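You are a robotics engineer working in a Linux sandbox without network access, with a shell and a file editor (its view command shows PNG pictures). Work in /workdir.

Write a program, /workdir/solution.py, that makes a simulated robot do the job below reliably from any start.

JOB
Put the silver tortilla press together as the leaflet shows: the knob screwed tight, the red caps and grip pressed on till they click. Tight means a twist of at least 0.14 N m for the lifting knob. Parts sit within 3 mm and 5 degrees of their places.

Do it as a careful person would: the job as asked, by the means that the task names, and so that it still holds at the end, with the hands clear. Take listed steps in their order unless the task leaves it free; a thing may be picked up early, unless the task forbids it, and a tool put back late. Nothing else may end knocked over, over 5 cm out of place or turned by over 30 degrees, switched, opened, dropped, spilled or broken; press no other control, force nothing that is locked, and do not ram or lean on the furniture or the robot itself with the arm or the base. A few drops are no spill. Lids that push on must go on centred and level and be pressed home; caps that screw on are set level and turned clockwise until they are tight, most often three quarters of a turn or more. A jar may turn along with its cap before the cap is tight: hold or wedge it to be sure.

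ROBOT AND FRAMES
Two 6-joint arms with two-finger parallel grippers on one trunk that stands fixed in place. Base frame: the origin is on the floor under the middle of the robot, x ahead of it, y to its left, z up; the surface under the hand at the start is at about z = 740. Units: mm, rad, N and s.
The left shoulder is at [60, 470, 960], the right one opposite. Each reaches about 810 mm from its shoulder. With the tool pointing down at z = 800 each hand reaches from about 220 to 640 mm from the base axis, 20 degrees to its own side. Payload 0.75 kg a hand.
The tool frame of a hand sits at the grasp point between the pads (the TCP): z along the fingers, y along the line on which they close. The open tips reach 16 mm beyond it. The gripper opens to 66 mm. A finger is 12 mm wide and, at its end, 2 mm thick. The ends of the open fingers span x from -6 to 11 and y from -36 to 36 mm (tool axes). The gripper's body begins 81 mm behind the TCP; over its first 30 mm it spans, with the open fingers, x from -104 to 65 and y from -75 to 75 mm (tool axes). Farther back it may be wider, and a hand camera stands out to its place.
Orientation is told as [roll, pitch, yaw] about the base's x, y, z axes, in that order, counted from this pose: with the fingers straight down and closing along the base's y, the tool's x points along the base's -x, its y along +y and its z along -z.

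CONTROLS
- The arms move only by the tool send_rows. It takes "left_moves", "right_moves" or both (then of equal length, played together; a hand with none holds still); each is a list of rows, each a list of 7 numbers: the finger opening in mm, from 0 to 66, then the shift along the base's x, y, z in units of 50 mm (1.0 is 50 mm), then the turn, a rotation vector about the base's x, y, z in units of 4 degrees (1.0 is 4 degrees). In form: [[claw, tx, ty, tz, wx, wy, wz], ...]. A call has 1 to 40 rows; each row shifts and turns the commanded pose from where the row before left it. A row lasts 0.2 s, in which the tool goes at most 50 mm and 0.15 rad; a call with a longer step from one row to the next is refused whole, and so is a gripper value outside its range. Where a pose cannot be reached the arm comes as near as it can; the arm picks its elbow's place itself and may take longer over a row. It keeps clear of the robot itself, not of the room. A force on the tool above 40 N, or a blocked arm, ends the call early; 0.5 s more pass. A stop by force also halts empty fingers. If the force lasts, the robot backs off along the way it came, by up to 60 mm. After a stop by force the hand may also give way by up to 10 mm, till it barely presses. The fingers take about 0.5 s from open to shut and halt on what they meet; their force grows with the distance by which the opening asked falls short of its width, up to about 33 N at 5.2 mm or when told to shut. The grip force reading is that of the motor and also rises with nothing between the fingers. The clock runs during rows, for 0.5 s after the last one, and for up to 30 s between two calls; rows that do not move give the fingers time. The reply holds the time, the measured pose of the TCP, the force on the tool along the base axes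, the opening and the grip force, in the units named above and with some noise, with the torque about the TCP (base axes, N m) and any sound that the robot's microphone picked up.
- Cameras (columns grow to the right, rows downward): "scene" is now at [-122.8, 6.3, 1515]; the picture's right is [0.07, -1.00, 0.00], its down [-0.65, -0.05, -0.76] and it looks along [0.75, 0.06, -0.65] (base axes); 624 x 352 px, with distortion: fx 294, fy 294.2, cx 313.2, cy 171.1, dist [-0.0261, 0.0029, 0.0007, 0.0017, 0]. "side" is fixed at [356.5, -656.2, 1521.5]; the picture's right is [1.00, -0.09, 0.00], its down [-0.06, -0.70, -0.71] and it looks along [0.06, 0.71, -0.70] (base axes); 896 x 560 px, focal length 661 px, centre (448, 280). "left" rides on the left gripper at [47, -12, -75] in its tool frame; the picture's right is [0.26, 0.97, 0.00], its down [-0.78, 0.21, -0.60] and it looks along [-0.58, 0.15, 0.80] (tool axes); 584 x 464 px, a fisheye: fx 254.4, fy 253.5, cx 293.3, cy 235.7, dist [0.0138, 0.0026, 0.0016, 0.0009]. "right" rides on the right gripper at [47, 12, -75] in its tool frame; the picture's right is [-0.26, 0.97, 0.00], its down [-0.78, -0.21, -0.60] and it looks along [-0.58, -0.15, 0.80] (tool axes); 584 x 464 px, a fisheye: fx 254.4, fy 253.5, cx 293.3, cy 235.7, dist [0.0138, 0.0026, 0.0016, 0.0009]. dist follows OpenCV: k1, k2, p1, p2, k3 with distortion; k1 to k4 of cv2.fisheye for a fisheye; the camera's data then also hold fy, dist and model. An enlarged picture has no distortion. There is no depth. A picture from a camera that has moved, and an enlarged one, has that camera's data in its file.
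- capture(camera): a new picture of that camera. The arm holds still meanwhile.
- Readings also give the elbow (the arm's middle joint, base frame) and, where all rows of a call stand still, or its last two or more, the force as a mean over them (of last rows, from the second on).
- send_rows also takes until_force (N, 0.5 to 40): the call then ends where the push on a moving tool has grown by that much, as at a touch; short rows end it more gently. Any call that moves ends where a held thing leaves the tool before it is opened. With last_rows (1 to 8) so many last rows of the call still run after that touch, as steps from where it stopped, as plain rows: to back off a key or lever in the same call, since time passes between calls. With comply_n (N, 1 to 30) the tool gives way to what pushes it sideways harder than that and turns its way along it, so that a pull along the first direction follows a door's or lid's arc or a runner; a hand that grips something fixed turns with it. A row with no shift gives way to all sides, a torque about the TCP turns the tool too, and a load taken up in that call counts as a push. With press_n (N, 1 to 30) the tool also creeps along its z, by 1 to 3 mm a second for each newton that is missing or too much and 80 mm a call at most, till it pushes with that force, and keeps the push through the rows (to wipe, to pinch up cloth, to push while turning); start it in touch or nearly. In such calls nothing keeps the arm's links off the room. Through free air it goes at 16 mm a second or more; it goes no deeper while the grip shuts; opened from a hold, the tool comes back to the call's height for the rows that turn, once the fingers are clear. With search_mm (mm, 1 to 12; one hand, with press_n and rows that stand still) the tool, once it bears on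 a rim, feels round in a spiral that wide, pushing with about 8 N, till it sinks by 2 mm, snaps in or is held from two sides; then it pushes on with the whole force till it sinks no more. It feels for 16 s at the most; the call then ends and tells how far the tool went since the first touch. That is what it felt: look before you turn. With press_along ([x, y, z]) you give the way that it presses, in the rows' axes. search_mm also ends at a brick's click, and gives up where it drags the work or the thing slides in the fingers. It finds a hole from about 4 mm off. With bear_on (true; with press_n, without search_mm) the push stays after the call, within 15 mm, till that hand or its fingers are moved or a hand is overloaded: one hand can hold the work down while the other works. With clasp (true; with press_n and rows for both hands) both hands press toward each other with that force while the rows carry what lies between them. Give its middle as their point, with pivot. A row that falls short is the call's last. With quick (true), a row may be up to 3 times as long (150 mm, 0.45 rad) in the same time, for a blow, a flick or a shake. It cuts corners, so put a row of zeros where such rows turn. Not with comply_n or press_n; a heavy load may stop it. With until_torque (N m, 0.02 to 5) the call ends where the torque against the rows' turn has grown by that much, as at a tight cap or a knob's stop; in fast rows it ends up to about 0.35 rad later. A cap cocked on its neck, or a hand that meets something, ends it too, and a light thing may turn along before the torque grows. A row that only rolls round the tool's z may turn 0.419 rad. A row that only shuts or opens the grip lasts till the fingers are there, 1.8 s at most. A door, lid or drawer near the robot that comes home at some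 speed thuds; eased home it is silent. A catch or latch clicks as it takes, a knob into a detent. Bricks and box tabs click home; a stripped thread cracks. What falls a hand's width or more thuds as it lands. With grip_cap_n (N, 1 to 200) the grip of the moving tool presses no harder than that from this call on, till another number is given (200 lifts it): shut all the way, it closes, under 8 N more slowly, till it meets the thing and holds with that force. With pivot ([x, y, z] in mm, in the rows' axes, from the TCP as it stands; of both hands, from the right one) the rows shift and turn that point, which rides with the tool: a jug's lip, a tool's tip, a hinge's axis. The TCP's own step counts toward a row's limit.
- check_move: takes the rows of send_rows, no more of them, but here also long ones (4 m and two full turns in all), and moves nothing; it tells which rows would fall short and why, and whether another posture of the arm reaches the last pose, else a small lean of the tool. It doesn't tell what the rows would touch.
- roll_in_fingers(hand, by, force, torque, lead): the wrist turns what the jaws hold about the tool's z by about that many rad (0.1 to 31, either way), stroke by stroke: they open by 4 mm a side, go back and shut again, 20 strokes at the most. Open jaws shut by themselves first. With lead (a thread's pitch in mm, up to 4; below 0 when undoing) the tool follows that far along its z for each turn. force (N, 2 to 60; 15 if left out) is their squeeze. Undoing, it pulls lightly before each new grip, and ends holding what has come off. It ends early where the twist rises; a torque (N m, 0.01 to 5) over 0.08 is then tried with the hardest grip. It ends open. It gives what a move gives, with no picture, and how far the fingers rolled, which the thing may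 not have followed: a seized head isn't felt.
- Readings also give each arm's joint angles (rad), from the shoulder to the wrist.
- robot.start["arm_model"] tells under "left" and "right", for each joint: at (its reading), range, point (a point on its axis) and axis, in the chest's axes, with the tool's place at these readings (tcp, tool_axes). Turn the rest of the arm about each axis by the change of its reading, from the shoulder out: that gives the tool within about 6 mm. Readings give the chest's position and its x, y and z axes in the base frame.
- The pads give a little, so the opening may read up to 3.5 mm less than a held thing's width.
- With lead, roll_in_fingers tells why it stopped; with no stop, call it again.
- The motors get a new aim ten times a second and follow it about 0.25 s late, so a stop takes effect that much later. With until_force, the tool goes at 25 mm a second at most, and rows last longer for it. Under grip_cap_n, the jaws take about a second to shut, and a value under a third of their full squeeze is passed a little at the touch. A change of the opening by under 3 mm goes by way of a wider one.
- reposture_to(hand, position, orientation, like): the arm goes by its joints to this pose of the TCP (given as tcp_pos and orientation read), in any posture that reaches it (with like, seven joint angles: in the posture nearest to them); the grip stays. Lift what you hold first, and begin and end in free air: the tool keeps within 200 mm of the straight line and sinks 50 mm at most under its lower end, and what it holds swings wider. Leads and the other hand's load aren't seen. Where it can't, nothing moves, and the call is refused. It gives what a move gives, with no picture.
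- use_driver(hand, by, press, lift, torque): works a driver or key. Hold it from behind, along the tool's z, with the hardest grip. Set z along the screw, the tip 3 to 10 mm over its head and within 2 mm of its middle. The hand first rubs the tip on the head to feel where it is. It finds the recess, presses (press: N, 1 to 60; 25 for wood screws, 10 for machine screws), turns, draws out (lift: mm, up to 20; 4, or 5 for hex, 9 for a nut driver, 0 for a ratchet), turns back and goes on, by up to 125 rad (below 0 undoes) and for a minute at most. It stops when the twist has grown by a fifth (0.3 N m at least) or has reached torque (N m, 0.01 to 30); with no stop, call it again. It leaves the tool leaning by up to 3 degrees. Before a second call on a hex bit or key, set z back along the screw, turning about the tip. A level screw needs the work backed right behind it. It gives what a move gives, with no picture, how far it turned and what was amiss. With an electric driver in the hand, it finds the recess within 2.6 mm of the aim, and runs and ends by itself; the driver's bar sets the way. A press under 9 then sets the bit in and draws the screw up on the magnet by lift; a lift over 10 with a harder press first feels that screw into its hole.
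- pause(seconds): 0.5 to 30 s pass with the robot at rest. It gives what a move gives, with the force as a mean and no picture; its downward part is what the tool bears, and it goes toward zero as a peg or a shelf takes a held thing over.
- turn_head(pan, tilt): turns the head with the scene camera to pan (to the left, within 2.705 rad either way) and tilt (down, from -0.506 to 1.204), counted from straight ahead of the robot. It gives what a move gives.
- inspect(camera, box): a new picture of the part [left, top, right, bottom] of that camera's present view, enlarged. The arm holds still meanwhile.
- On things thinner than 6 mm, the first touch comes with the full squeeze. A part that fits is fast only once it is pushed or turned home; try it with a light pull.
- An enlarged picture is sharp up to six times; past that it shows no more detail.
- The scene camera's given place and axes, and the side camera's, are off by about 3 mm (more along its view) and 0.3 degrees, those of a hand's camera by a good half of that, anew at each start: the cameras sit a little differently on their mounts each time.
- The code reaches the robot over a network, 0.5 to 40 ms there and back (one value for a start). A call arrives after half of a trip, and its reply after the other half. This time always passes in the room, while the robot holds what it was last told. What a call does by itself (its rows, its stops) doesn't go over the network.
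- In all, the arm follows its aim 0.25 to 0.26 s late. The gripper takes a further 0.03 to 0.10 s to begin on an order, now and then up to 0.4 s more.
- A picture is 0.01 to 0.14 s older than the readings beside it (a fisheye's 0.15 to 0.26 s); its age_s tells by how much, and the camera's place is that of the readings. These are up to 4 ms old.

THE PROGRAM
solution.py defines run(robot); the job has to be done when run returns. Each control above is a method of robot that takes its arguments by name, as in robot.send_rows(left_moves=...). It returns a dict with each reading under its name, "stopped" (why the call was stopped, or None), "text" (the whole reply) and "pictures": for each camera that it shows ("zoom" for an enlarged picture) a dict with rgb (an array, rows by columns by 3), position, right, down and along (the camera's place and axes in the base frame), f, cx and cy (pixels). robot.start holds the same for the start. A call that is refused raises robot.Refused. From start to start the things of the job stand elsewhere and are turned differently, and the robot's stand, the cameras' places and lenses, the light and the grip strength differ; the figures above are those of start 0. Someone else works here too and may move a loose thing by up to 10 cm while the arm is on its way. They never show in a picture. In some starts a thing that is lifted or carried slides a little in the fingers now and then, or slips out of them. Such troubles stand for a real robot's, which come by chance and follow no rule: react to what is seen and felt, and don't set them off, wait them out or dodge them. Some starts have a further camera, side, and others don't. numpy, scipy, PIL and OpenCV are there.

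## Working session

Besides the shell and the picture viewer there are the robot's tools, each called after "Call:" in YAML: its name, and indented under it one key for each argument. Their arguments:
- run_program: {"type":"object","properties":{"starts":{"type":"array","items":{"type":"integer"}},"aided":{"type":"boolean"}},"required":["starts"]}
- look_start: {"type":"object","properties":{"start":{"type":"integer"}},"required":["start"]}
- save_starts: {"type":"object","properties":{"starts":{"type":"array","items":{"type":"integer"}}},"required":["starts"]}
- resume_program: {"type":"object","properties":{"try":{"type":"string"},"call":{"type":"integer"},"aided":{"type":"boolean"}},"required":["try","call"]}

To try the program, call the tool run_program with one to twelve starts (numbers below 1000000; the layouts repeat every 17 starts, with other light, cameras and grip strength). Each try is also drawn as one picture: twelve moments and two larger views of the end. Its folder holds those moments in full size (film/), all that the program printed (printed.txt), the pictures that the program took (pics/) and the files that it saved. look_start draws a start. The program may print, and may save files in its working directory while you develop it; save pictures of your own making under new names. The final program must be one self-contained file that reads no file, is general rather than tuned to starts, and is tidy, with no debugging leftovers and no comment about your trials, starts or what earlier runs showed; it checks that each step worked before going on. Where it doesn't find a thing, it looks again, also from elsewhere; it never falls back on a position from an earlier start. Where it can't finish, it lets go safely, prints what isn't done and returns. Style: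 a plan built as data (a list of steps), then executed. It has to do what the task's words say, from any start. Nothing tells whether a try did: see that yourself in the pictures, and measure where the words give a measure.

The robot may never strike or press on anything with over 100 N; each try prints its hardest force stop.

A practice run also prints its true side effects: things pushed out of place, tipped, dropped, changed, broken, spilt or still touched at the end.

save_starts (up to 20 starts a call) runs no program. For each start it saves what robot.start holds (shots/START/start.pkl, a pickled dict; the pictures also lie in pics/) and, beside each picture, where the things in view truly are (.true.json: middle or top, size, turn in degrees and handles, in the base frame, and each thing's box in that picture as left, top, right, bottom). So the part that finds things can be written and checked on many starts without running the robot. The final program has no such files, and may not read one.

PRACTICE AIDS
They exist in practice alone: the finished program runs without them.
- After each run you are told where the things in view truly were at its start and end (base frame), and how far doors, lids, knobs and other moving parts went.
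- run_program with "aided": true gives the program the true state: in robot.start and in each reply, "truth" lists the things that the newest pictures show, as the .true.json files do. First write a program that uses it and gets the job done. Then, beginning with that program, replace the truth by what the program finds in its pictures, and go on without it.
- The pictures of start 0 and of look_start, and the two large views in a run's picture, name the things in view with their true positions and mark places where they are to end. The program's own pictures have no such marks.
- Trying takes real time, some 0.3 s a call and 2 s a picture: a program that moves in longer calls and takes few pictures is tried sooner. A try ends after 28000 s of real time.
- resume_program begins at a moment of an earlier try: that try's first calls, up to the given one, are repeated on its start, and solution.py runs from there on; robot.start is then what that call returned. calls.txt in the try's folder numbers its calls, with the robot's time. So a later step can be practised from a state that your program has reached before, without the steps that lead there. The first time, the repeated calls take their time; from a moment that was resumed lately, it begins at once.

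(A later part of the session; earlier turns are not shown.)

```bash
cd /workdir; cat src/k_geom.py src/k_cam.py src/k_solid.py src/k_fit.py
```

```text
import cv2
import numpy as np
from scipy.spatial import ConvexHull
from scipy.spatial.distance import cdist
from scipy.spatial.transform import Rotation

X, Y, Z = np.eye(3)
DOWN = np.diag([-1.0, 1.0, -1.0])


def vec(*a):
    return np.array(a, float)


def unit(v):
    v = np.asarray(v, float)
    return v / (np.linalg.norm(v, axis=-1, keepdims=True) + 1e-12)


def norm(v):
    return float(np.linalg.norm(v))


def rot(w):
    x, y, z = w
    a = (x * x + y * y + z * z) ** 0.5
    if a < 1e-12:
        return np.eye(3)
    k = np.array([[0, -z, y], [z, 0, -x], [-y, x, 0]]) / a
    return np.eye(3) + np.sin(a) * k + (1 - np.cos(a)) * k @ k


def rotvec(R):
    return Rotation.from_matrix(R).as_rotvec()


def pose(R=None, p=(0, 0, 0)):
    T = np.eye(4)
    if R is not None:
        T[:3, :3] = R
    T[:3, 3] = p
    return T


def inv(T):
    return pose(T[:3, :3].T, -T[:3, :3].T @ T[:3, 3])


def apply(T, p):
    return np.asarray(p, float) @ T[:3, :3].T + T[:3, 3]


def shifted(T, d):
    return pose(T[:3, :3], T[:3, 3] + d)


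def tool_frame(z, y):
    z = unit(z)
    y = unit(y - (y @ z) * z)
    return np.column_stack([np.cross(y, z), y, z])


def wrap(a):
    return (a + np.pi) % (2 * np.pi) - np.pi
class View:
    """A picture with its camera: projects points of the base frame and casts rays."""

    def __init__(self, pic):
        self.rgb = pic['rgb']
        self.height, self.width = self.rgb.shape[:2]
        u, _, vt = np.linalg.svd(np.column_stack([pic['right'], pic['down'], pic['along']]))
        self.T = pose(u @ vt, pic['position'])
        self.f = vec(pic['f'], pic.get('fy', pic['f']))
        self.c = vec(pic['cx'], pic['cy']) - 0.5
        self.model = pic.get('model') if pic.get('dist') is not None else None
        self.dist = np.array(pic['dist'], float) if self.model else None
        self.levels = {}

    def level(self, n, tone='any'):
        """The picture halved n times, as colours with the dark tones spread or as the strength of one tone."""
        if (n, tone) not in self.levels:
            if n:
                image = cv2.pyrDown(self.level(n - 1, tone))
            elif tone == 'red':
                c = self.level(0)
                image = 1.5 * np.clip(c[..., 0] - np.maximum(c[..., 1], c[..., 2]), 0, 90)
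            elif tone == 'dark':
                image = -1.5 * self.level(0).max(-1)
            else:
                image = 16 * np.sqrt(cv2.GaussianBlur(self.rgb.astype(np.float32), (0, 0), 0.8) + 8)
            self.levels[n, tone] = image
        return self.levels[n, tone]

    def edge_maps(self, n, tone):
        """For sixteen directions of an edge's normal, how much each pixel of a level looks like such an edge."""
        if ('edges', n, tone) not in self.levels:
            image = self.level(n, tone)
            gx, gy = (np.atleast_3d(cv2.Sobel(image, -1, k, 1 - k) / 8) for k in (1, 0))
            slopes = [np.cos(a) * gx + np.sin(a) * gy for a in np.arange(16, dtype=np.float32) * np.float32(np.pi / 8)]
            sizes = [np.linalg.norm(g, axis=-1) for g in slopes[:8]]
            maps = []
            for k, slope in enumerate(slopes):
                clean = np.maximum(sizes[k % 8] - 1.2 * sizes[(k + 4) % 8], 0) ** 2
                clean *= tone == 'any' or slope[..., 0] < 0
                edge = clean / (clean + (25.0 if tone == 'any' else 100.0))
                maps.append(cv2.GaussianBlur(edge, (0, 0), 0.8) - 0.8 * cv2.GaussianBlur(edge, (0, 0), 5))
            self.levels['edges', n, tone] = np.array(maps)
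        return self.levels['edges', n, tone]

    def pixels(self, q):
        """Pixels of points given in the camera's frame."""
        if self.model == 'fisheye':
            r = np.hypot(q[..., 0], q[..., 1]) + 1e-9
            t = np.arctan2(r, q[..., 2])
            k, t2 = self.dist, t * t
            xy = q[..., :2] * (t * (1 + t2 * (k[0] + t2 * (k[1] + t2 * (k[2] + t2 * k[3])))) / r)[..., None]
        else:
            xy = q[..., :2] / np.maximum(q[..., 2:], 1e-3)
            if self.model:
                k1, k2, p1, p2, k3 = self.dist
                x, y = xy[..., 0], xy[..., 1]
                r2 = np.minimum(x * x + y * y, 4.0)
                g = 1 + r2 * (k1 + r2 * (k2 + r2 * k3))
                xy = np.stack([x * g + 2 * p1 * x * y + p2 * (r2 + 2 * x * x),
                               y * g + p1 * (r2 + 2 * y * y) + 2 * p2 * x * y], -1)
        return xy * self.f + self.c

    def project(self, p):
        return self.pixels(apply(inv(self.T), p))

    def rays(self, uv):
        xy = (np.asarray(uv, float) - self.c) / self.f
        if self.model == 'fisheye':
            td = np.linalg.norm(xy, axis=-1, keepdims=True) + 1e-9
            k, t = self.dist, td
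            for _ in range(6):
                t2 = t * t
                t = td / (1 + t2 * (k[0] + t2 * (k[1] + t2 * (k[2] + t2 * k[3]))))
            q = np.concatenate([xy / td * np.sin(t), np.cos(t)], -1)
        else:
            q = np.concatenate([xy, np.ones(xy.shape[:-1] + (1,))], -1)
            for _ in range(6 if self.model else 0):
                q[..., :2] += xy - (self.pixels(q) - self.c) / self.f
        return unit(q) @ self.T[:3, :3].T

    def on_level(self, uv, z):
        d = self.rays(uv)
        return self.T[:3, 3] + d * ((z - self.T[2, 3]) / d[..., 2])[..., None]

    def inside(self, uv, margin=0):
        lit = self.model != 'fisheye' or np.linalg.norm(uv - self.c, axis=-1) < self.width / 2 - 6 - margin
        return lit & (uv >= margin).all(-1) & (uv <= vec(self.width, self.height) - 1 - margin).all(-1)

    def sample(self, image, uv):
        uv = uv.astype(np.float32)
        return cv2.remap(image, uv[..., 0], uv[..., 1], cv2.INTER_LINEAR, borderMode=cv2.BORDER_REPLICATE)
def across(a):
    u = unit(np.cross(a, X if abs(a[0]) < 0.8 else Y))
    return u, np.cross(a, u)


class Solid:
    """A part as a union of convex hulls and turned pieces, with the edges that a camera sees of it."""

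    def __init__(self, step, tone='any'):
        self.step, self.tone = step, tone
        self.hulls, self.rods, self.cones, self.rows = [], [], [], []

    def _edge(self, p, t, n1, n2, fillet, inner):
        """inner: weight of the edge where it is not on the outline."""
        tail = np.tile([fillet, inner], (len(p), 1))
        self.rows.append(np.hstack([p] + [np.broadcast_to(a, p.shape) for a in (t, n1, n2)] + [tail]))

    def hull(self, points, fillet=0.0, inner=1.0):
        h = ConvexHull(points)
        eq = h.equations
        self.hulls.append(eq[np.sort(np.unique(eq.round(3) + 0.0, axis=0, return_index=True)[1])])
        seen = {}
        for i, around in enumerate(h.neighbors):
            for j in around:
                if eq[i, :3] @ eq[j, :3] < 0.995:
                    pair = sorted((eq[i, :3], eq[j, :3]), key=lambda n: n @ (1.0, 0.37, 0.11))
                    seen[tuple(sorted(set(h.simplices[i]) & set(h.simplices[j])))] = pair
        for (a, b), (n1, n2) in sorted(seen.items()):
            a, b = h.points[a], h.points[b]
            n = int(norm(b - a) / self.step + 0.63)
            if n:
                self._edge(a + np.outer((np.arange(n) + 0.5) / n, b - a), unit(b - a), n1, n2, fillet, inner)
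        return self

    def box(self, xs, ys, zs, fillet=0.0, inner=1.0, T=np.eye(4)):
        return self.hull(apply(T, [(x, y, z) for x in xs for y in ys for z in zs]), fillet, inner)

    def prism(self, xs, outline, fillet=0.0, inner=1.0, T=np.eye(4)):
        return self.hull(apply(T, [(x, y, z) for x in xs for y, z in outline]), fillet, inner)

    def _circle(self, axis, r):
        u, v = across(axis)
        n = max(14, int(2 * np.pi * r / self.step + 0.37))
        a = (np.arange(n)[:, None] + 0.31) * 2 * np.pi / n
        return np.cos(a) * u + np.sin(a) * v, np.cos(a) * v - np.sin(a) * u

    def turned(self, origin, axis, profile):
        """profile: (height, radius, fillet, inner) of each corner, in rising height."""
        origin = np.array(origin, float)
        line = [(profile[0][0], 0.0)] + [c[:2] for c in profile] + [(profile[-1][0], 0.0)]
        normals = [unit([a[1] - b[1], b[0] - a[0]]) for a, b in zip(line, line[1:])]
        for i, (h, r, fillet, inner) in enumerate(profile):
            out, along = self._circle(axis, r)
            n1, n2 = (n[0] * axis + n[1] * out for n in normals[i:i + 2])
            self._edge(origin + h * axis + r * out, along, n1, n2, fillet, inner)
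        for a, b in zip(profile, profile[1:]):
            if b[0] > a[0]:
                self.rods.append([*origin, *axis, a[0], b[0], min(a[1], b[1]) - 0.25 * max(a[2], b[2])])
                self.cones.append((origin, axis, a, b))
        return self

    def rod(self, origin, axis, heights, r, fillet=0.0, inner=1.0):
        return self.turned(origin, axis, [(h, r, fillet, inner) for h in heights])

    def ring(self, centre, normal, r, inner=1.0):
        """A circle drawn on a face, such as the mouth of a hole."""
        out, along = self._circle(normal, r)
        self._edge(centre + r * out, along, normal, normal, 0.0, inner)
        return self

    def done(self):
        """Packs the pieces and drops the edges that are buried or lie flush in the union."""
        most = max([len(h) for h in self.hulls] + [1])
        self.planes = np.array([np.vstack([h] + [h[:1]] * (most - len(h))) for h in self.hulls]).reshape(-1, most, 4)
        self.rods = np.array(self.rods).reshape(-1, 9)
        self.every = rows = np.vstack(self.rows)
        p, t, n1, n2 = (rows[:, i:i + 3] for i in (0, 3, 6, 9))
        mark = (n1 * n2).sum(1) > 0.9999
        probes = [p + 0.4 * n + 1.2 * np.cross(n, t) * np.sign((np.cross(n, t) * m).sum(1))[:, None]
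                  for n, m in ((n1, n2), (n2, n1))]
        flush = np.any([self.depth(q - 0.8 * n) > 0 for q, n in zip(probes, (n1, n2))], 0)
        buried = self.depth(p + 0.5 * unit(n1 + n2)) > 0
        self.keep = ~buried & (mark | ~flush)
        self.edges = rows[self.keep]
        self.low, self.high = p.min(0), p.max(0)
        self.centre = (self.low + self.high) / 2
        self.radius = np.linalg.norm(p - self.centre, axis=1).max()
        return self

    def _radial(self, p):
        d = p[:, None] - self.rods[:, :3]
        h = (d * self.rods[:, 3:6]).sum(-1)
        return h, d - h[..., None] * self.rods[:, 3:6]

    def depth(self, p):
        """How deep the points lie in the part; outside, minus about their distance from it."""
        inside = [-(np.einsum('hkc,nc->nhk', self.planes[..., :3], p) + self.planes[..., 3]).max(-1)]
        h, out = self._radial(p)
        inside.append(np.minimum(np.minimum(h - self.rods[:, 6], self.rods[:, 7] - h),
                                 self.rods[:, 8] - np.linalg.norm(out, axis=-1)))
        return np.hstack(inside).max(1)

    def hides(self, p, eye, shrink=0.45):
        """Whether the part lies between each point and the eye."""
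        hidden = np.zeros(len(p), bool)
        if len(self.planes):
            flat = self.planes.reshape(-1, 4)
            a = (p @ flat[:, :3].T + flat[:, 3] + shrink).reshape(len(p), *self.planes.shape[:2])
            b = self.planes[..., :3] @ eye + self.planes[..., 3] + shrink
            t = a / (a - b + 1e-9)
            enter = np.where(a > 0, np.where(b > 0, 2.0, t), 0.0).max(-1)
            leave = np.where((a <= 0) & (b > 0), t, 1.0).min(-1)
            hidden |= (enter < leave).any(1)
        if len(self.rods):
            h, out = self._radial(p)
            h1, out1 = self._radial(eye[None])
            d = out1 - out
            a, b = (d * d).sum(-1) + 1e-9, (d * out).sum(-1)
            root = b * b - a * ((out * out).sum(-1) - (self.rods[:, 8] - shrink) ** 2)
            span = np.sqrt(np.maximum(root, 0))
            t0, t1 = ((self.rods[:, k] + s - h) / (h1 - h + 1e-9) for k, s in ((6, shrink), (7, -shrink)))
            enter = np.maximum(np.maximum((-b - span) / a, np.minimum(t0, t1)), 0)
            leave = np.minimum(np.minimum((-b + span) / a, np.maximum(t0, t1)), 1)
            hidden |= (enter < leave).any(1)
        return hidden

    def outline(self, eye):
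        """Edge points as seen from the eye, with tangents, weights and, on the outline, outward normals."""
        e = self.edges
        p, t, n1, n2, fillet = e[:, :3], e[:, 3:6], e[:, 6:9], e[:, 9:12], e[:, 12:13]
        look = unit(eye - p)
        f1, f2 = (n1 * look).sum(1), (n2 * look).sum(1)
        rim = (f1 * f2 < 0)[:, None]
        side = unit(np.cross(t, look))
        side *= np.sign((side * (n1 + n2)).sum(1))[:, None]
        core = p - fillet * (n1 + n2) / (1.0 + (n1 * n2).sum(1))[:, None]
        found = [np.hstack([core + fillet * np.where(rim, side, unit(n1 + n2)), t, side * rim,
                            np.where(rim, 1.0, e[:, 13:]) * (np.maximum(f1, f2) > 0.08)[:, None]])]
        for origin, axis, a, b in self.cones:
            n = int((b[0] - a[0] - a[2] - b[2]) / self.step + 0.63)
            if n < 1:
                continue
            d = eye - origin
            flat = d - (d @ axis) * axis
            slope = (b[1] - a[1]) / (b[0] - a[0])
            c = (a[1] + slope * (d @ axis - a[0])) / (norm(flat) + 1e-9)
            h = a[0] + a[2] + (np.arange(n)[:, None] + 0.5) / n * (b[0] - a[0] - a[2] - b[2])
            u = unit(flat)
            w = vec(axis[1] * u[2] - axis[2] * u[1], axis[2] * u[0] - axis[0] * u[2], axis[0] * u[1] - axis[1] * u[0])
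            for sign in (1, -1):
                out = c * u + sign * np.sqrt(max(1 - c * c, 0)) * w
                row = np.empty((n, 10))
                row[:, :3] = origin + h * axis + (a[1] + slope * (h - a[0])) * out
                row[:, 3:] = [*unit(axis + slope * out), *unit(out - slope * axis), abs(c) < 0.97]
                found.append(row)
        return np.vstack(found)
class Frame:
    """A pose in its parent's frame, which a fit may change within a spread (mm and rad, its own axes)."""

    def __init__(self, T, spread=None, parent=None, solid=None):
        self.T, self.start, self.parent, self.solid = T.copy(), T.copy(), parent, solid
        self.spread = None if spread is None else np.repeat(spread, 6 // len(spread)).astype(float)
        self.score = self.count = 0.0

    @property
    def world(self):
        return self.T if self.parent is None else self.parent.world @ self.T

    def loose(self):
        above = [] if self.parent is None else self.parent.loose()
        return above + ([] if self.spread is None else [self])

    def moved(self):
        d = inv(self.start) @ self.T
        return np.r_[d[:3, 3], rotvec(d[:3, :3])]


def visible_edges(view, camera, body, blockers):
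    """The body's edge points that the view shows: (points, tangents, outward normals, weights) in the camera."""
    eye = camera.world[:3, 3]
    T = body.world
    e = body.solid.outline(apply(inv(T), eye))
    M = inv(camera.world) @ T
    q = apply(M, e[:, :3])
    e = e[(e[:, 9] > 0) & (q[:, 2] > 8) & view.inside(view.pixels(q), 4)]
    if body.solid.tone != 'any':
        e = e[np.abs(e[:, 6:9]).sum(1) + (e[:, 9] > 0.99) > 0]
    for other in [body] + [b for b in blockers if b is not body]:
        back = inv(other.world)
        if len(e):
            e = e[~other.solid.hides(apply(back @ T, e[:, :3]), apply(back, eye))]
    return apply(M, e[:, :3]), e[:, 3:6] @ M[:3, :3].T, e[:, 6:9] @ M[:3, :3].T, e[:, 9]


class Match:
    """Picture edges found across the edges of one body in one view."""

    def __init__(self, view, camera, body, blockers, reach):
        self.view, self.camera, self.body = view, camera, body
        q, t, out, self.weight = visible_edges(view, camera, body, blockers)
        self.local = apply(inv(body.world) @ camera.world, q)
        if not len(q):
            return
        self.uv = view.pixels(q)
        along = unit(view.pixels(q + 0.2 * t) - self.uv)
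        self.normal = along[:, ::-1] * (1, -1)
        facing = np.sign(((view.pixels(q + 0.2 * out) - self.uv) * self.normal).sum(1))
        self.scale = view.f[0] / np.median(np.linalg.norm(q, axis=1))
        step = max(0.6, reach * self.scale / 9)
        level = int(np.clip(np.log2(step) + 0.3, 0, 3))
        s = np.arange(-24, 25) * step
        image = view.level(level, body.solid.tone)
        centre = self.uv[:, None] + s[:, None] * self.normal[:, None]
        gap = max(1.5, step) * along[:, None]
        lanes = [view.sample(image, (centre + k * gap) / 2 ** level).reshape(len(q), len(s), -1) for k in (-1, 0, 1)]
        mean = sum(lanes) / 3
        slope = (mean[:, 2:] - mean[:, :-2]) / (2 * step / 2 ** level)
        g = np.linalg.norm(slope, axis=-1)
        crossing = np.linalg.norm(lanes[2] - lanes[0], axis=-1)[:, 1:-1] / (2 * max(1.5, step) / 2 ** level)
        clean = np.maximum(g - 1.2 * crossing, 0)
        if body.solid.tone != 'any':
            clean *= slope[..., 0] * facing[:, None] <= 0
        lo, mid, hi = g[:, :-2], g[:, 1:-1], g[:, 2:]
        peak = (mid > lo) & (mid >= hi)
        clean = clean[:, 1:-1] ** 2
        self.strength = peak * clean / (clean + 16.0)
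        self.offset = s[2:-2] + step * np.clip(0.5 * (lo - hi) / np.minimum(lo - 2 * mid + hi, -1e-6), -0.5, 0.5)
        best = np.argsort(-self.strength, axis=1)[:, :10]
        self.strength, self.offset = (np.take_along_axis(a, best, 1) for a in (self.strength, self.offset))

    def pull(self, reach):
        """For each point, the pixels to its likely edge and the trust in them."""
        q = apply(inv(self.camera.world) @ self.body.world, self.local)
        uv = self.view.pixels(q)
        gap = self.offset - ((uv - self.uv) * self.normal).sum(1)[:, None]
        sigma = max(reach * self.scale, 0.9)
        a = self.strength * np.exp(-0.5 * (gap / sigma) ** 2)
        total = a.sum(1) + 1e-9
        slope = np.stack([((self.view.pixels(q + 0.05 * e) - uv) * self.normal).sum(1) / 0.05 for e in (X, Y, Z)], 1)
        return (a * gap).sum(1) / total, self.weight * total / (total + 0.25), slope, sigma, a.max(1)

    def rows(self, slope, frames):
        p = apply(self.body.world, self.local)
        slope = slope @ self.camera.world[:3, :3].T
        J = np.zeros((len(p), 6 * len(frames)))
        for sign, chain in ((1, self.body.loose()), (-1, self.camera.loose())):
            for f in chain:
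                T, i = f.world, 6 * frames.index(f)
                s = slope @ T[:3, :3]
                J[:, i:i + 6] += sign * np.hstack([s, np.cross(apply(inv(T), p), s)])
        return J


def adjust(matches, frames, reach):
    prior = np.concatenate([np.maximum(f.spread, 1e-5) for f in frames] + [[]]) ** -2.0
    for _ in range(4 if frames else 0):
        H = np.diag(prior)
        g = -prior * np.concatenate([f.moved() for f in frames])
        for m in matches:
            gap, trust, slope, sigma, _ = m.pull(reach)
            J = m.rows(slope, frames)
            w = trust / (2.0 * sigma) ** 2
            H += (J.T * w) @ J
            g += (J.T * w) @ gap
        for f, d in zip(frames, 1.3 * np.linalg.solve(H, g).reshape(-1, 6)):
            f.T = f.T @ pose(rot(d[3:]), d[:3])


def loose_frames(shots, bodies):
    return list(dict.fromkeys(f for x in list(bodies) + [c for _, c in shots] for f in x.loose()))


def fit(shots, bodies, blockers=(), reach=6.0, finest=0.25):
    """Moves the loose frames till the bodies' edges lie on those of the (view, camera) shots; scores each body."""
    blockers = list(bodies) + list(blockers)
    while True:
        matches = [m for m in (Match(v, c, b, blockers, reach) for v, c in shots for b in bodies) if len(m.local)]
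        adjust(matches, loose_frames(shots, bodies), reach)
        if reach <= finest:
            break
        reach = max(reach * 0.55, finest)
    for m in matches:
        m.count, m.hits = m.weight.sum(), m.weight @ m.pull(1.3 * reach)[4]
    for b in bodies:
        b.count = sum(m.count for m in matches if m.body is b)
        b.score = sum(m.hits for m in matches if m.body is b) / (b.count + 3)
    return matches


def sweep_scores(view, camera, body, blockers, shifts, level, most=160):
    """How well the body's edges lie on the picture's for each of its shifts in the room."""
    q, t, out, weight = (a[::len(a) // most + 1] for a in visible_edges(view, camera, body, blockers))
    if len(q) < 8:
        return np.zeros(len(shifts))
    uv = view.pixels(q)
    normal = (view.pixels(q + 0.2 * t) - uv)[:, ::-1] * (1, -1)
    normal *= np.where(((view.pixels(q + 0.2 * out) - uv) * normal).sum(1) < 0, -1, 1)[:, None]
    way = np.rint(np.arctan2(normal[:, 1], normal[:, 0]) * 8 / np.pi).astype(int) % 16
    maps = view.edge_maps(level, body.solid.tone)
    uv = np.rint(view.pixels(q + (shifts @ camera.world[:3, :3])[:, None]) / 2 ** level).astype(int)
    u, v = np.clip(uv[..., 0], 0, maps.shape[2] - 1), np.clip(uv[..., 1], 0, maps.shape[1] - 1)
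    return maps[way, v, u] @ weight / (weight.sum() + 3)


def grid(u, v, span, step):
    a = np.arange(-int(span / step + 0.5), int(span / step + 0.5) + 1) * step
    return (a[:, None, None] * u + a[None, :, None] * v).reshape(-1, 3)


def seek(view, camera, body, blockers, span, turns):
    """Looks for the body within span mm of its pose and turned by one of the rotation vectors; gives the best match."""
    T, eye = body.world, Frame(camera.world)
    middle = apply(T, body.solid.centre)
    sight = middle - eye.T[:3, 3]
    scale = view.f[0] / max(norm(sight), 40)
    level = int(np.clip(np.log2(min(span / 10, body.solid.radius / 7) * scale) + 0.3, 0, 2))
    step = 1.4 * 2 ** level / scale
    deep = min(span / 2, 0.07 * norm(sight))
    shifts = np.vstack([grid(*across(unit(sight)), span, step) + k * deep * unit(sight) for k in (-1, 0, 1)])
    blockers, found = [b for b in blockers if b is not body], []
    for w in turns:
        trial = Frame(pose(rot(w) @ T[:3, :3], middle + rot(w) @ (T[:3, 3] - middle)), solid=body.solid)
        scores = sweep_scores(view, eye, trial, blockers, shifts, level) - 0.02 * (shifts ** 2).sum(1) / span ** 2
        for _ in range(2):
            i = scores.argmax()
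            found.append((scores[i], shifted(trial.T, shifts[i])))
            scores[np.linalg.norm(np.cross(shifts - shifts[i], unit(sight)), axis=1) < 3 * step] = -1
    best = None
    for _, T in sorted(found, key=lambda x: -x[0])[:3]:
        centre = Frame(pose(None, apply(T, body.solid.centre)), (8.0, 0.06))
        for m in fit([(view, eye)], [Frame(inv(centre.T) @ T, parent=centre, solid=body.solid)], blockers, 1.5 * step, 0.4):
            if best is None or m.body.score > best.body.score:
                best = m
    return best


def track(shots, bodies, blockers, span, turns):
    """Like fit, from a poorer guess: each body is first sought in each picture by itself."""
    matches = []
    for view, camera in shots:
        for body in bodies:
            m = seek(view, camera, body, list(bodies) + list(blockers), span, turns(body))
            if m is not None and m.body.score > 0.4 and m.count > 15:
                m.body, m.camera = body, camera
                matches.append(m)
    for reach in (span, span / 2, span / 4, 3.0, 1.5):
        adjust(matches, loose_frames(shots, bodies), reach)
    return fit(shots, bodies, blockers, 2.0)
```

```bash
cd /workdir; cat src/k_kin.py src/k_arm.py src/k_parts.py src/k_kinds.py
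```

```text
UPPER_ARM, FOREARM, HAND, ELBOW_BEND = 305.94, 300.0, 199.7, 0.1974
LIMITS = np.array([[-3.05, 3.05], [-1.81, 1.22], [0.2, 3.10], [-3.05, 3.05], [-1.83, 2.19], [-3.05, 3.05]])


class Chain:
    """Kinematics of one arm; q holds waist, shoulder, elbow, forearm roll, wrist pitch and wrist roll."""

    def __init__(self, side):
        self.sign = 1 if side == 'right' else -1
        self.shoulder = vec(60, -470 * self.sign, 960)

    def links(self, q):
        """Elbow, wrist, forearm axes and tool pose."""
        waist = rot(Z * self.sign * q[0])
        elbow = self.shoulder + waist @ rot(Y * (q[1] + ELBOW_BEND)) @ Z * UPPER_ARM
        fore = waist @ rot(Y * (q[1] + q[2]))
        wrist = elbow + fore[:, 2] * FOREARM
        R = fore @ rot(Z * self.sign * q[3]) @ rot(Y * q[4]) @ rot(Z * self.sign * q[5])
        return elbow, wrist, fore, pose(R, wrist + R[:, 2] * HAND)

    def forward(self, q):
        return self.links(q)[3]

    def jacobian(self, q):
        elbow, wrist, fore, T = self.links(q)
        bend = fore @ rot(Z * self.sign * q[3]) @ Y
        axes = np.array([Z * self.sign, fore[:, 1], fore[:, 1], fore[:, 2] * self.sign, bend, T[:3, 2] * self.sign])
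        points = np.array([self.shoulder, self.shoulder, elbow, wrist, wrist, wrist])
        return np.vstack([np.cross(axes, T[:3, 3] - points).T, axes.T])

    def stretch(self, T):
        return norm(T[:3, 3] - HAND * T[:3, 2] - self.shoulder)

    def solve(self, T, margin=0.0):
        """The postures that reach the pose, the joints that far within their limits."""
        w = T[:3, 3] - HAND * T[:3, 2] - self.shoulder
        d = norm(w)
        if not 120 < d < UPPER_ARM + FOREARM - 0.5:
            return []
        heading = np.arctan2(w[1], w[0])
        upper = np.arccos(w[2] / d) - np.arccos((UPPER_ARM ** 2 + d * d - FOREARM ** 2) / (2 * UPPER_ARM * d))
        fore = upper + np.arccos((d * d - UPPER_ARM ** 2 - FOREARM ** 2) / (2 * UPPER_ARM * FOREARM))
        M = (rot(Z * heading) @ rot(Y * fore)).T @ T[:3, :3]
        found = []
        for s in (1, -1):
            q = vec(self.sign * heading, upper - ELBOW_BEND, fore - upper + ELBOW_BEND,
                    self.sign * np.arctan2(s * M[1, 2], s * M[0, 2]), s * np.arccos(np.clip(M[2, 2], -1, 1)),
                    self.sign * np.arctan2(s * M[2, 1], -s * M[2, 0]))
            if (q > LIMITS[:, 0] + margin).all() and (q < LIMITS[:, 1] - margin).all():
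                found.append(q)
        return found

    def near(self, T, q, margin=0.0):
        """The posture for the pose that lies next to q, or None."""
        found = [p for p in self.solve(T, margin) if np.abs(p - q)[3:].max() < 1.5]
        return min(found, key=lambda p: norm(p - q)) if found else None
STIFFNESS = vec(150, 140, 200, 45, 100, 11) * 1e3
BAND = vec(2.5, 18.5, 5.5, 1.5, 2, 1) * 1e-3


class Arm:
    """One arm: keeps the commanded pose, and leads each joint by its friction and by the force that it is to exert."""

    def __init__(self, robot, side, reply):
        self.robot, self.side, self.chain = robot, side, Chain(side)
        self.claw, self.trim = 66.0, np.zeros(6)
        self.read(reply)
        self.rest()

    def rest(self):
        """After a stop the robot aims at where the arm is."""
        self.aim, self.heading, self.lead, self.exert = self.q.copy(), np.zeros(6), np.zeros(6), np.zeros(3)

    def read(self, reply):
        s = self.side
        self.reply = reply
        self.T = pose(Rotation.from_euler('xyz', reply[s + '_orientation']).as_matrix() @ DOWN, reply[s + '_tcp_pos'])
        self.q = np.delete(reply[s + '_joint angles'], 2)
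        self.force = np.array(reply[s + '_contact_force'])
        self.torque = np.array(reply[s + '_wrist_torque'])
        self.width = reply[s + '_gripper_width']

    def rows(self, aims):
        """The rows that take the command through the aims."""
        rows, T = [], self.chain.forward(self.aim + self.lead)
        for q in aims:
            self.aim, self.lead = q, self.exert @ self.chain.jacobian(q)[:3] / STIFFNESS
            N = self.chain.forward(q + self.lead)
            d, w = N[:3, 3] - T[:3, 3], rotvec(N[:3, :3] @ T[:3, :3].T)
            rolls = norm(d) < 0.01 and norm(np.cross(w, N[:3, 2])) < 1e-5
            n = int(max(1, np.ceil(norm(d) / 49), np.ceil(norm(w) / (0.41 if rolls else 0.147))))
            rows += [[float(self.claw), *(d / n / 50).tolist(), *(np.degrees(w) / n / 4).tolist()]] * n
            T = N
        return rows

    def send(self, rows, **options):
        reply = self.robot.send_rows(**{self.side + '_moves': rows}, **options)
        self.read(reply)
        log('send', self.side, len(rows), options, reply)
        return reply

    def follow(self, path, still=0, touching=False, **options):
        """Plays a path of postures, one a row; tells whether it ran to its end."""
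        turned_at, heading, aims = self.q.copy(), self.heading.copy(), []
        q, aim = self.q, self.aim
        for p in path:
            moves = np.abs(p - q) > 0.9e-3
            turned_at = np.where(moves & (np.sign(p - q) != heading), q, turned_at)
            heading = np.where(moves, np.sign(p - q), heading)
            aim = np.where(moves, p + BAND * heading + self.trim, aim)
            q = np.where(moves, p, q)
            aims.append(aim)
        if not self.play(aims + aims[-1:] * still, **options):
            return False
        if not touching:
            moved = (self.q - turned_at) * heading > 2.2e-3
            lag = aim - self.trim - self.q
            self.trim = np.clip(self.trim + lag - np.where(moved, BAND * heading, np.clip(lag, -BAND, BAND)), -0.06, 0.06)
            heading = np.where(moved | (heading == self.heading), heading, 0)
        log('follow', self.side, path[-1], self.q, self.trim)
        self.heading = heading
        return True

    def play(self, aims, **options):
        rows = self.rows(aims)
        for i in range(0, len(rows), 40):
            reply = self.send(rows[i:i + 40], **options)
            if reply['stopped'] or 'out of reach' in reply['text']:
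                log('short', reply['text'])
                if not reply['stopped']:
                    self.resync()
                self.rest()
                return False
        return True

    def resync(self):
        """Sets the commanded pose to the measured one."""
        s, now = self.side, self.reply
        self.read(self.robot.reposture_to(hand=s, position=now[s + '_tcp_pos'], orientation=now[s + '_orientation'],
                                          like=now[s + '_joint angles']))

    def line(self, T, step=30.0, turn=0.12, start=None):
        """Postures along the straight way to a pose, or None where the arm cannot follow it."""
        q = self.q if start is None else start
        A = self.chain.forward(q)
        d, w = T[:3, 3] - A[:3, 3], rotvec(T[:3, :3] @ A[:3, :3].T)
        n, path = int(max(1, np.ceil(norm(d) / step), np.ceil(norm(w) / turn))), []
        for k in range(1, n + 1):
            q = self.chain.near(pose(rot(w * k / n) @ A[:3, :3], A[:3, 3] + d * k / n), q)
            if q is None:
                return None
            path.append(q)
        return path

    def sweep(self, postures, step=42.0, turn=0.135):
        """Postures along the way by the joints through the given ones, eased at both ends."""
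        knots = [self.q] + list(postures)
        fine = np.vstack([self.q] + [np.linspace(a, b, 13)[1:] for a, b in zip(knots, knots[1:])])
        poses = [self.chain.forward(q) for q in fine]
        cost = [max(norm(b[:3, 3] - a[:3, 3]) / step, norm(rotvec(b[:3, :3] @ a[:3, :3].T)) / turn,
                    np.abs(p - q).max() / 0.25, 1e-6) for a, b, p, q in zip(poses, poses[1:], fine, fine[1:])]
        s = np.r_[0, np.cumsum(cost)]
        speed = np.r_[0.45, np.ones(max(0, int(np.ceil(s[-1] - 0.9)))), 0.45]
        at = np.cumsum(speed) / speed.sum() * s[-1]
        return list(np.column_stack([np.interp(at, s, fine[:, j]) for j in range(6)]))

    def settle(self, q, within=1.0, point=(0, 0, 0), tries=4):
        """Corrects the posture till a point of the tool is read within so many mm of its place.

        Small errors are made up without the shoulder, which has the most friction."""
        for _ in range(tries):
            J = self.chain.jacobian(q)
            J = np.vstack([J[:3] + np.cross(J[3:].T, self.T[:3, :3] @ point).T, 45 * J[3:]])
            e = J @ (q - self.q)
            if norm(e) < 1.2 * within:
                break
            step = q - self.q
            if abs(step[1]) < 0.008:
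                J[:, 1] = 0
                step = np.linalg.solve(J.T @ J + 150 * np.eye(6), J.T @ e)
            self.follow([self.q + 0.85 * step], still=1)

    def roll(self, angle, step, **options):
        """Turns the last joint alone, clockwise as seen along the tool, to the angle."""
        goal = np.r_[self.aim[:5], self.chain.sign * angle]
        return self.play(np.linspace(self.aim, goal, int(norm(goal - self.aim) / step) + 2)[1:], **options)

    def grip(self, claw, wait=1, **options):
        self.claw = claw
        return self.send([[float(claw), 0, 0, 0, 0, 0, 0]] * wait, **options)
TABLE, BOARD_TOP = 740.0, 752.0
FORK, HINGE_Z, PIVOT_Z, DISC_Z = 110.0, 44.0, 80.0, 26.0
STUD = vec(-47.1, -35.1, 11.2)


def turn(degrees):
    return pose(rot(Z * np.radians(degrees)))


def base_solid():
    """Origin under the middle of the disc; the low fork lies along +y, the tall one along -y."""
    s = Solid(3.0).rod((0, 0, 0), Z, (16.5, DISC_Z), 86, 0.3)
    for end, height, gap in ((1, HINGE_Z, 16.3), (-1, PIVOT_Z, 8.3)):
        ear = (end * (FORK - 13), end * (FORK + 13))
        s.box((-24.2, 24.2), (end * 70, end * (FORK - 11)), (12, 24), 1.1, 0.3)
        s.box((-24.2, 24.2), ear, (12, height - 11), 1.1, 0.5)
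        for k in (-1, 1):
            s.box((k * gap, k * 24.2), ear, (height - 14, height), 1.1, 0.5)
            s.rod((0, end * FORK, height), X, sorted((k * gap, k * 24.2)), 13, 1.1, 0.6)
            s.ring(vec(k * 24.2, end * FORK, height), k * X, 5.8).ring(vec(k * gap, end * FORK, height), -k * X, 5.8)
            lug = [(80.6, 25), (80.6, 27.7), (83.6, 30.7), (85.6, 30.7), (85.6, 25)]
            s.prism((-12, 12), lug, 0.3, 0.4, turn(90 - 90 * end + 50 * k))
            s.turned((k * 56, end * 56, 0), Z, [(0, 9, 0.3, 1), (3, 9, 0, 1), (16.5, 8, 0, 0)])
    return s.done()


def lower_solid():
    """Origin under the middle of the disc; the tabs stand on the x axis."""
    s = Solid(3.0).rod((0, 0, 0), Z, (0, 5), 80, 0.4, 0.6)
    for k in (-1, 1):
        s.box((k * 70, k * 103.1), (-14, 14), (0, 5), 0.5, 0.4)
        s.box((k * 91, k * 103.1), (-14, 14), (4, 27.7), 2.4, 0.4)
    return s.done()


def upper_solid():
    """Origin under the middle of the disc; the rib runs along y to the knuckle."""
    s = Solid(3.0).turned((0, 0, 0), Z, [(0, 80, 0.8, 0.5), (6.6, 80, 2.3, 0.4)])
    s.prism((-5.8, 5.8), [(-74.1, 5.6), (-74.1, 30), (-65.5, 40), (35, 40), (71.7, 14), (71.7, 5.6)], 1, 0.6)
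    s.box((-16.1, 16.1), (71, 105.4), (4.7, 15.2), 1.2, 0.5).rod((0, 110.4, 11.7), X, (-16, 16), 10.9, 0.5, 0.7)
    for k in (-1, 1):
        s.ring(vec(k * 16, 110.4, 11.7), k * X, 5.8)
    s.rod(STUD * (1, 1, 0), Z, (5.6, STUD[2]), 11, 0.2, 1)
    return s.turned(STUD, Z, [(-1, 3, 0, 0), (10.9, 3, 0, 0.5), (11.9, 2, 0, 0.5)]).done()


def lever_solid():
    """Origin in the eye, whose hole runs along x; the bar runs along y to the tang."""
    s = Solid(2.5).rod((0, 0, 0), X, (-8, 8), 10.9, 0.5, 0.7).box((-6.9, 6.9), (7, 164.5), (-6.9, 6.9), 1.0, 0.5)
    for k in (-1, 1):
        s.ring(vec(k * 8, 0, 0), k * X, 5.8)
    return s.turned((0, 0, 0), Y, [(163.5, 5.5, 0, 0), (198.5, 5.5, 0, 0.5), (200, 4, 0, 0.5)]).done()


def pin_solid():
    """This and the other round parts have their origin at the end that goes on first, and z towards the other end."""
    s = Solid(1.6).turned((0, 0, 0), Z, [(0, 2.8, 0, 0.3), (1.5, 4, 0, 0.3), (61, 4, 0, 0)])
    return s.rod((0, 0, 0), Z, (60, 80), 10.9, 0.6, 0.2).done()


def cap_solid():
    return Solid(1.6, 'red').turned((0, 0, 0), Z, [(0, 10.9, 0.8, 0), (18, 10.9, 1.75, 0)]).done()


def grip_solid():
    return Solid(2.0, 'red').turned((0, 0, 0), Z, [(0, 11.75, 0.8, 0), (78, 12.25, 6, 0)]).done()


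def knob_solid():
    s = Solid(1.6, 'dark').rod((0, 0, 0), Z, (0, 16), 9, 0.5, 0)
    return s.turned((0, 0, 0), Z, [(15, 14.8, 1, 0), (27, 14.8, 2.7, 0)]).done()


def finger_solid(k):
    """The space that one finger of the shut hand hides, in the tool's frame."""
    corners = ((-6.5, 19, 4), (8, 19, 4), (-31, -50, 21), (27, -45, 21))
    s = Solid(20.0).hull([(x, k * ((17 - z) * 0.085 + y), z) for x, z, thick in corners for y in (-1.2, thick)])
    return s.box((-36, 30), (k * 4, k * 32), (-75, -48)).done()


def palm_solid():
    s = Solid(50.0).box((-26, 34), (-77, 77), (-104, -79)).box((-112, -20), (-25, 25), (-148, -97))
    return s.rod((0, 0, 0), Z, (-235, -100), 38).done()


def block(xs, ys, zs):
    return Solid(300.0).box(xs, ys, zs).done()
PINCH = vec(0.7, 0, 11)


class Grasp:
    """The tool's pose on a part, with the pads pinching it at a point where it is so wide."""

    def __init__(self, point, approach, closing, width, slant=0):
        R = tool_frame(approach, closing)
        self.T, self.width, self.slant = pose(R, point - R @ PINCH), width, slant


def lean(degrees, toward):
    return np.sin(np.radians(degrees)) * toward - np.cos(np.radians(degrees)) * Z


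def flat_grasps(point, closing, width, slants, roll=0):
    """Pinches of two upright faces, the hand either way round."""
    R = rot(np.cross(Z, closing) * np.radians(roll))
    return [Grasp(point, R @ lean(a, np.cross(Z, closing)), k * R @ closing, width, a) for a in slants for k in (1, -1)]


def round_grasps(height, width, slants):
    """Pinches of a round part; at slant 0 the fingers point along it, to the end that goes on first."""
    return [Grasp(height * Z, lean(a, X), Y, width, a) for a in slants]


class Kind:
    """A sort of part: its shape, its weight, the score of a sure sighting, the tilts at which it rests, the turns
    that leave it the same, its grasps, and further grasps that only serve to slide it."""

    def __init__(self, name, solid, weight, score, tilts, turns, grasps, hauls=()):
        self.name, self.solid, self.weight, self.score, self.tilts = name, solid, weight, score, tilts
        self.turns, self.grasps, self.hauls = np.array(turns), grasps, hauls
        self.points = solid.edges[::len(solid.edges) // 90 + 1, :3]
        self.round = len(turns) > 2

    def stands(self, step, tilts=None):
        """Its resting poses about the origin, a step in degrees apart."""
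        found = []
        for tilt in self.tilts if tilts is None else tilts:
            for yaw in [0] if self.round and tilt % 180 == 0 else np.arange(0, 360, step):
                R = rot(Z * np.radians(yaw)) @ rot(X * np.radians(tilt))
                x, y, _ = R @ self.solid.centre
                found.append(pose(R, (-x, -y, -(self.solid.edges[:, :3] @ R[2]).min())))
        return found


def both_ways(*angles):
    return [k * a for a in angles for k in ((1, -1) if a else (1,))]


LEANS, SLANTS = both_ways(0, 15, 30, 40, 50, 58), both_ways(0, 20, 40, 48, 60, 75, 90, 115, 135, 150, 180)
SAME, ROUND = [turn(0)], [turn(a) for a in range(0, 360, 15)]
BASE = Kind('base', base_solid(), 16, 0.48, (0,), SAME, [],
            flat_grasps(vec(0, -FORK, 56), X, 48.4, LEANS) + flat_grasps(vec(0, FORK, 38), X, 48.4, LEANS))
LOWER = Kind('lower plate', lower_solid(), 1.2, 0.72, (0,), [turn(0), turn(180)], flat_grasps(vec(97, 0, 15), X, 12.1, LEANS))
UPPER = Kind('upper plate', upper_solid(), 6.4, 0.62, (0,), SAME, flat_grasps(vec(0, 12, 22), X, 11.6, LEANS),
             [g for roll in (0, 14, -14) for point, width in ((vec(0, 12, 27), 11.6), (vec(0, -45, 27), 11.6), (vec(0, 110, 13), 32))
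              for g in flat_grasps(point, X, width, LEANS[3:], roll)])
LEVER = Kind('lever', lever_solid(), 0.9, 0.7, (-1.4,), [turn(0), pose(rot(Y * np.pi))],
             flat_grasps(vec(0, 35, -1), X, 13.8, LEANS)[1::2])
PIN = Kind('pin', pin_solid(), 0.3, 0.62, (83.3,), ROUND, round_grasps(71, 21.8, SLANTS[:-6]))
CAP = Kind('cap', cap_solid(), 0.1, 0.66, (0, 90, 180), ROUND, round_grasps(11, 21.8, SLANTS[:-2]) + round_grasps(7, 21.8, [180]))
GRIP = Kind('grip', grip_solid(), 0.3, 0.75, (0, 90), ROUND, round_grasps(50, 24, SLANTS[:-6]))
KNOB = Kind('knob', knob_solid(), 0.2, 0.58, (0, 69.5, 180), ROUND, round_grasps(22.5, 29.6, SLANTS[:-6]) + round_grasps(19, 29.6, SLANTS[-6:-2]))
FEET = np.array([(x, y, 0.0) for x in (-56, 56) for y in (-56, 56)])
BOARD = Solid(12.0).box((-165, 165), (-390, 390), (TABLE, BOARD_TOP), 1.0, 0.3).done()
```

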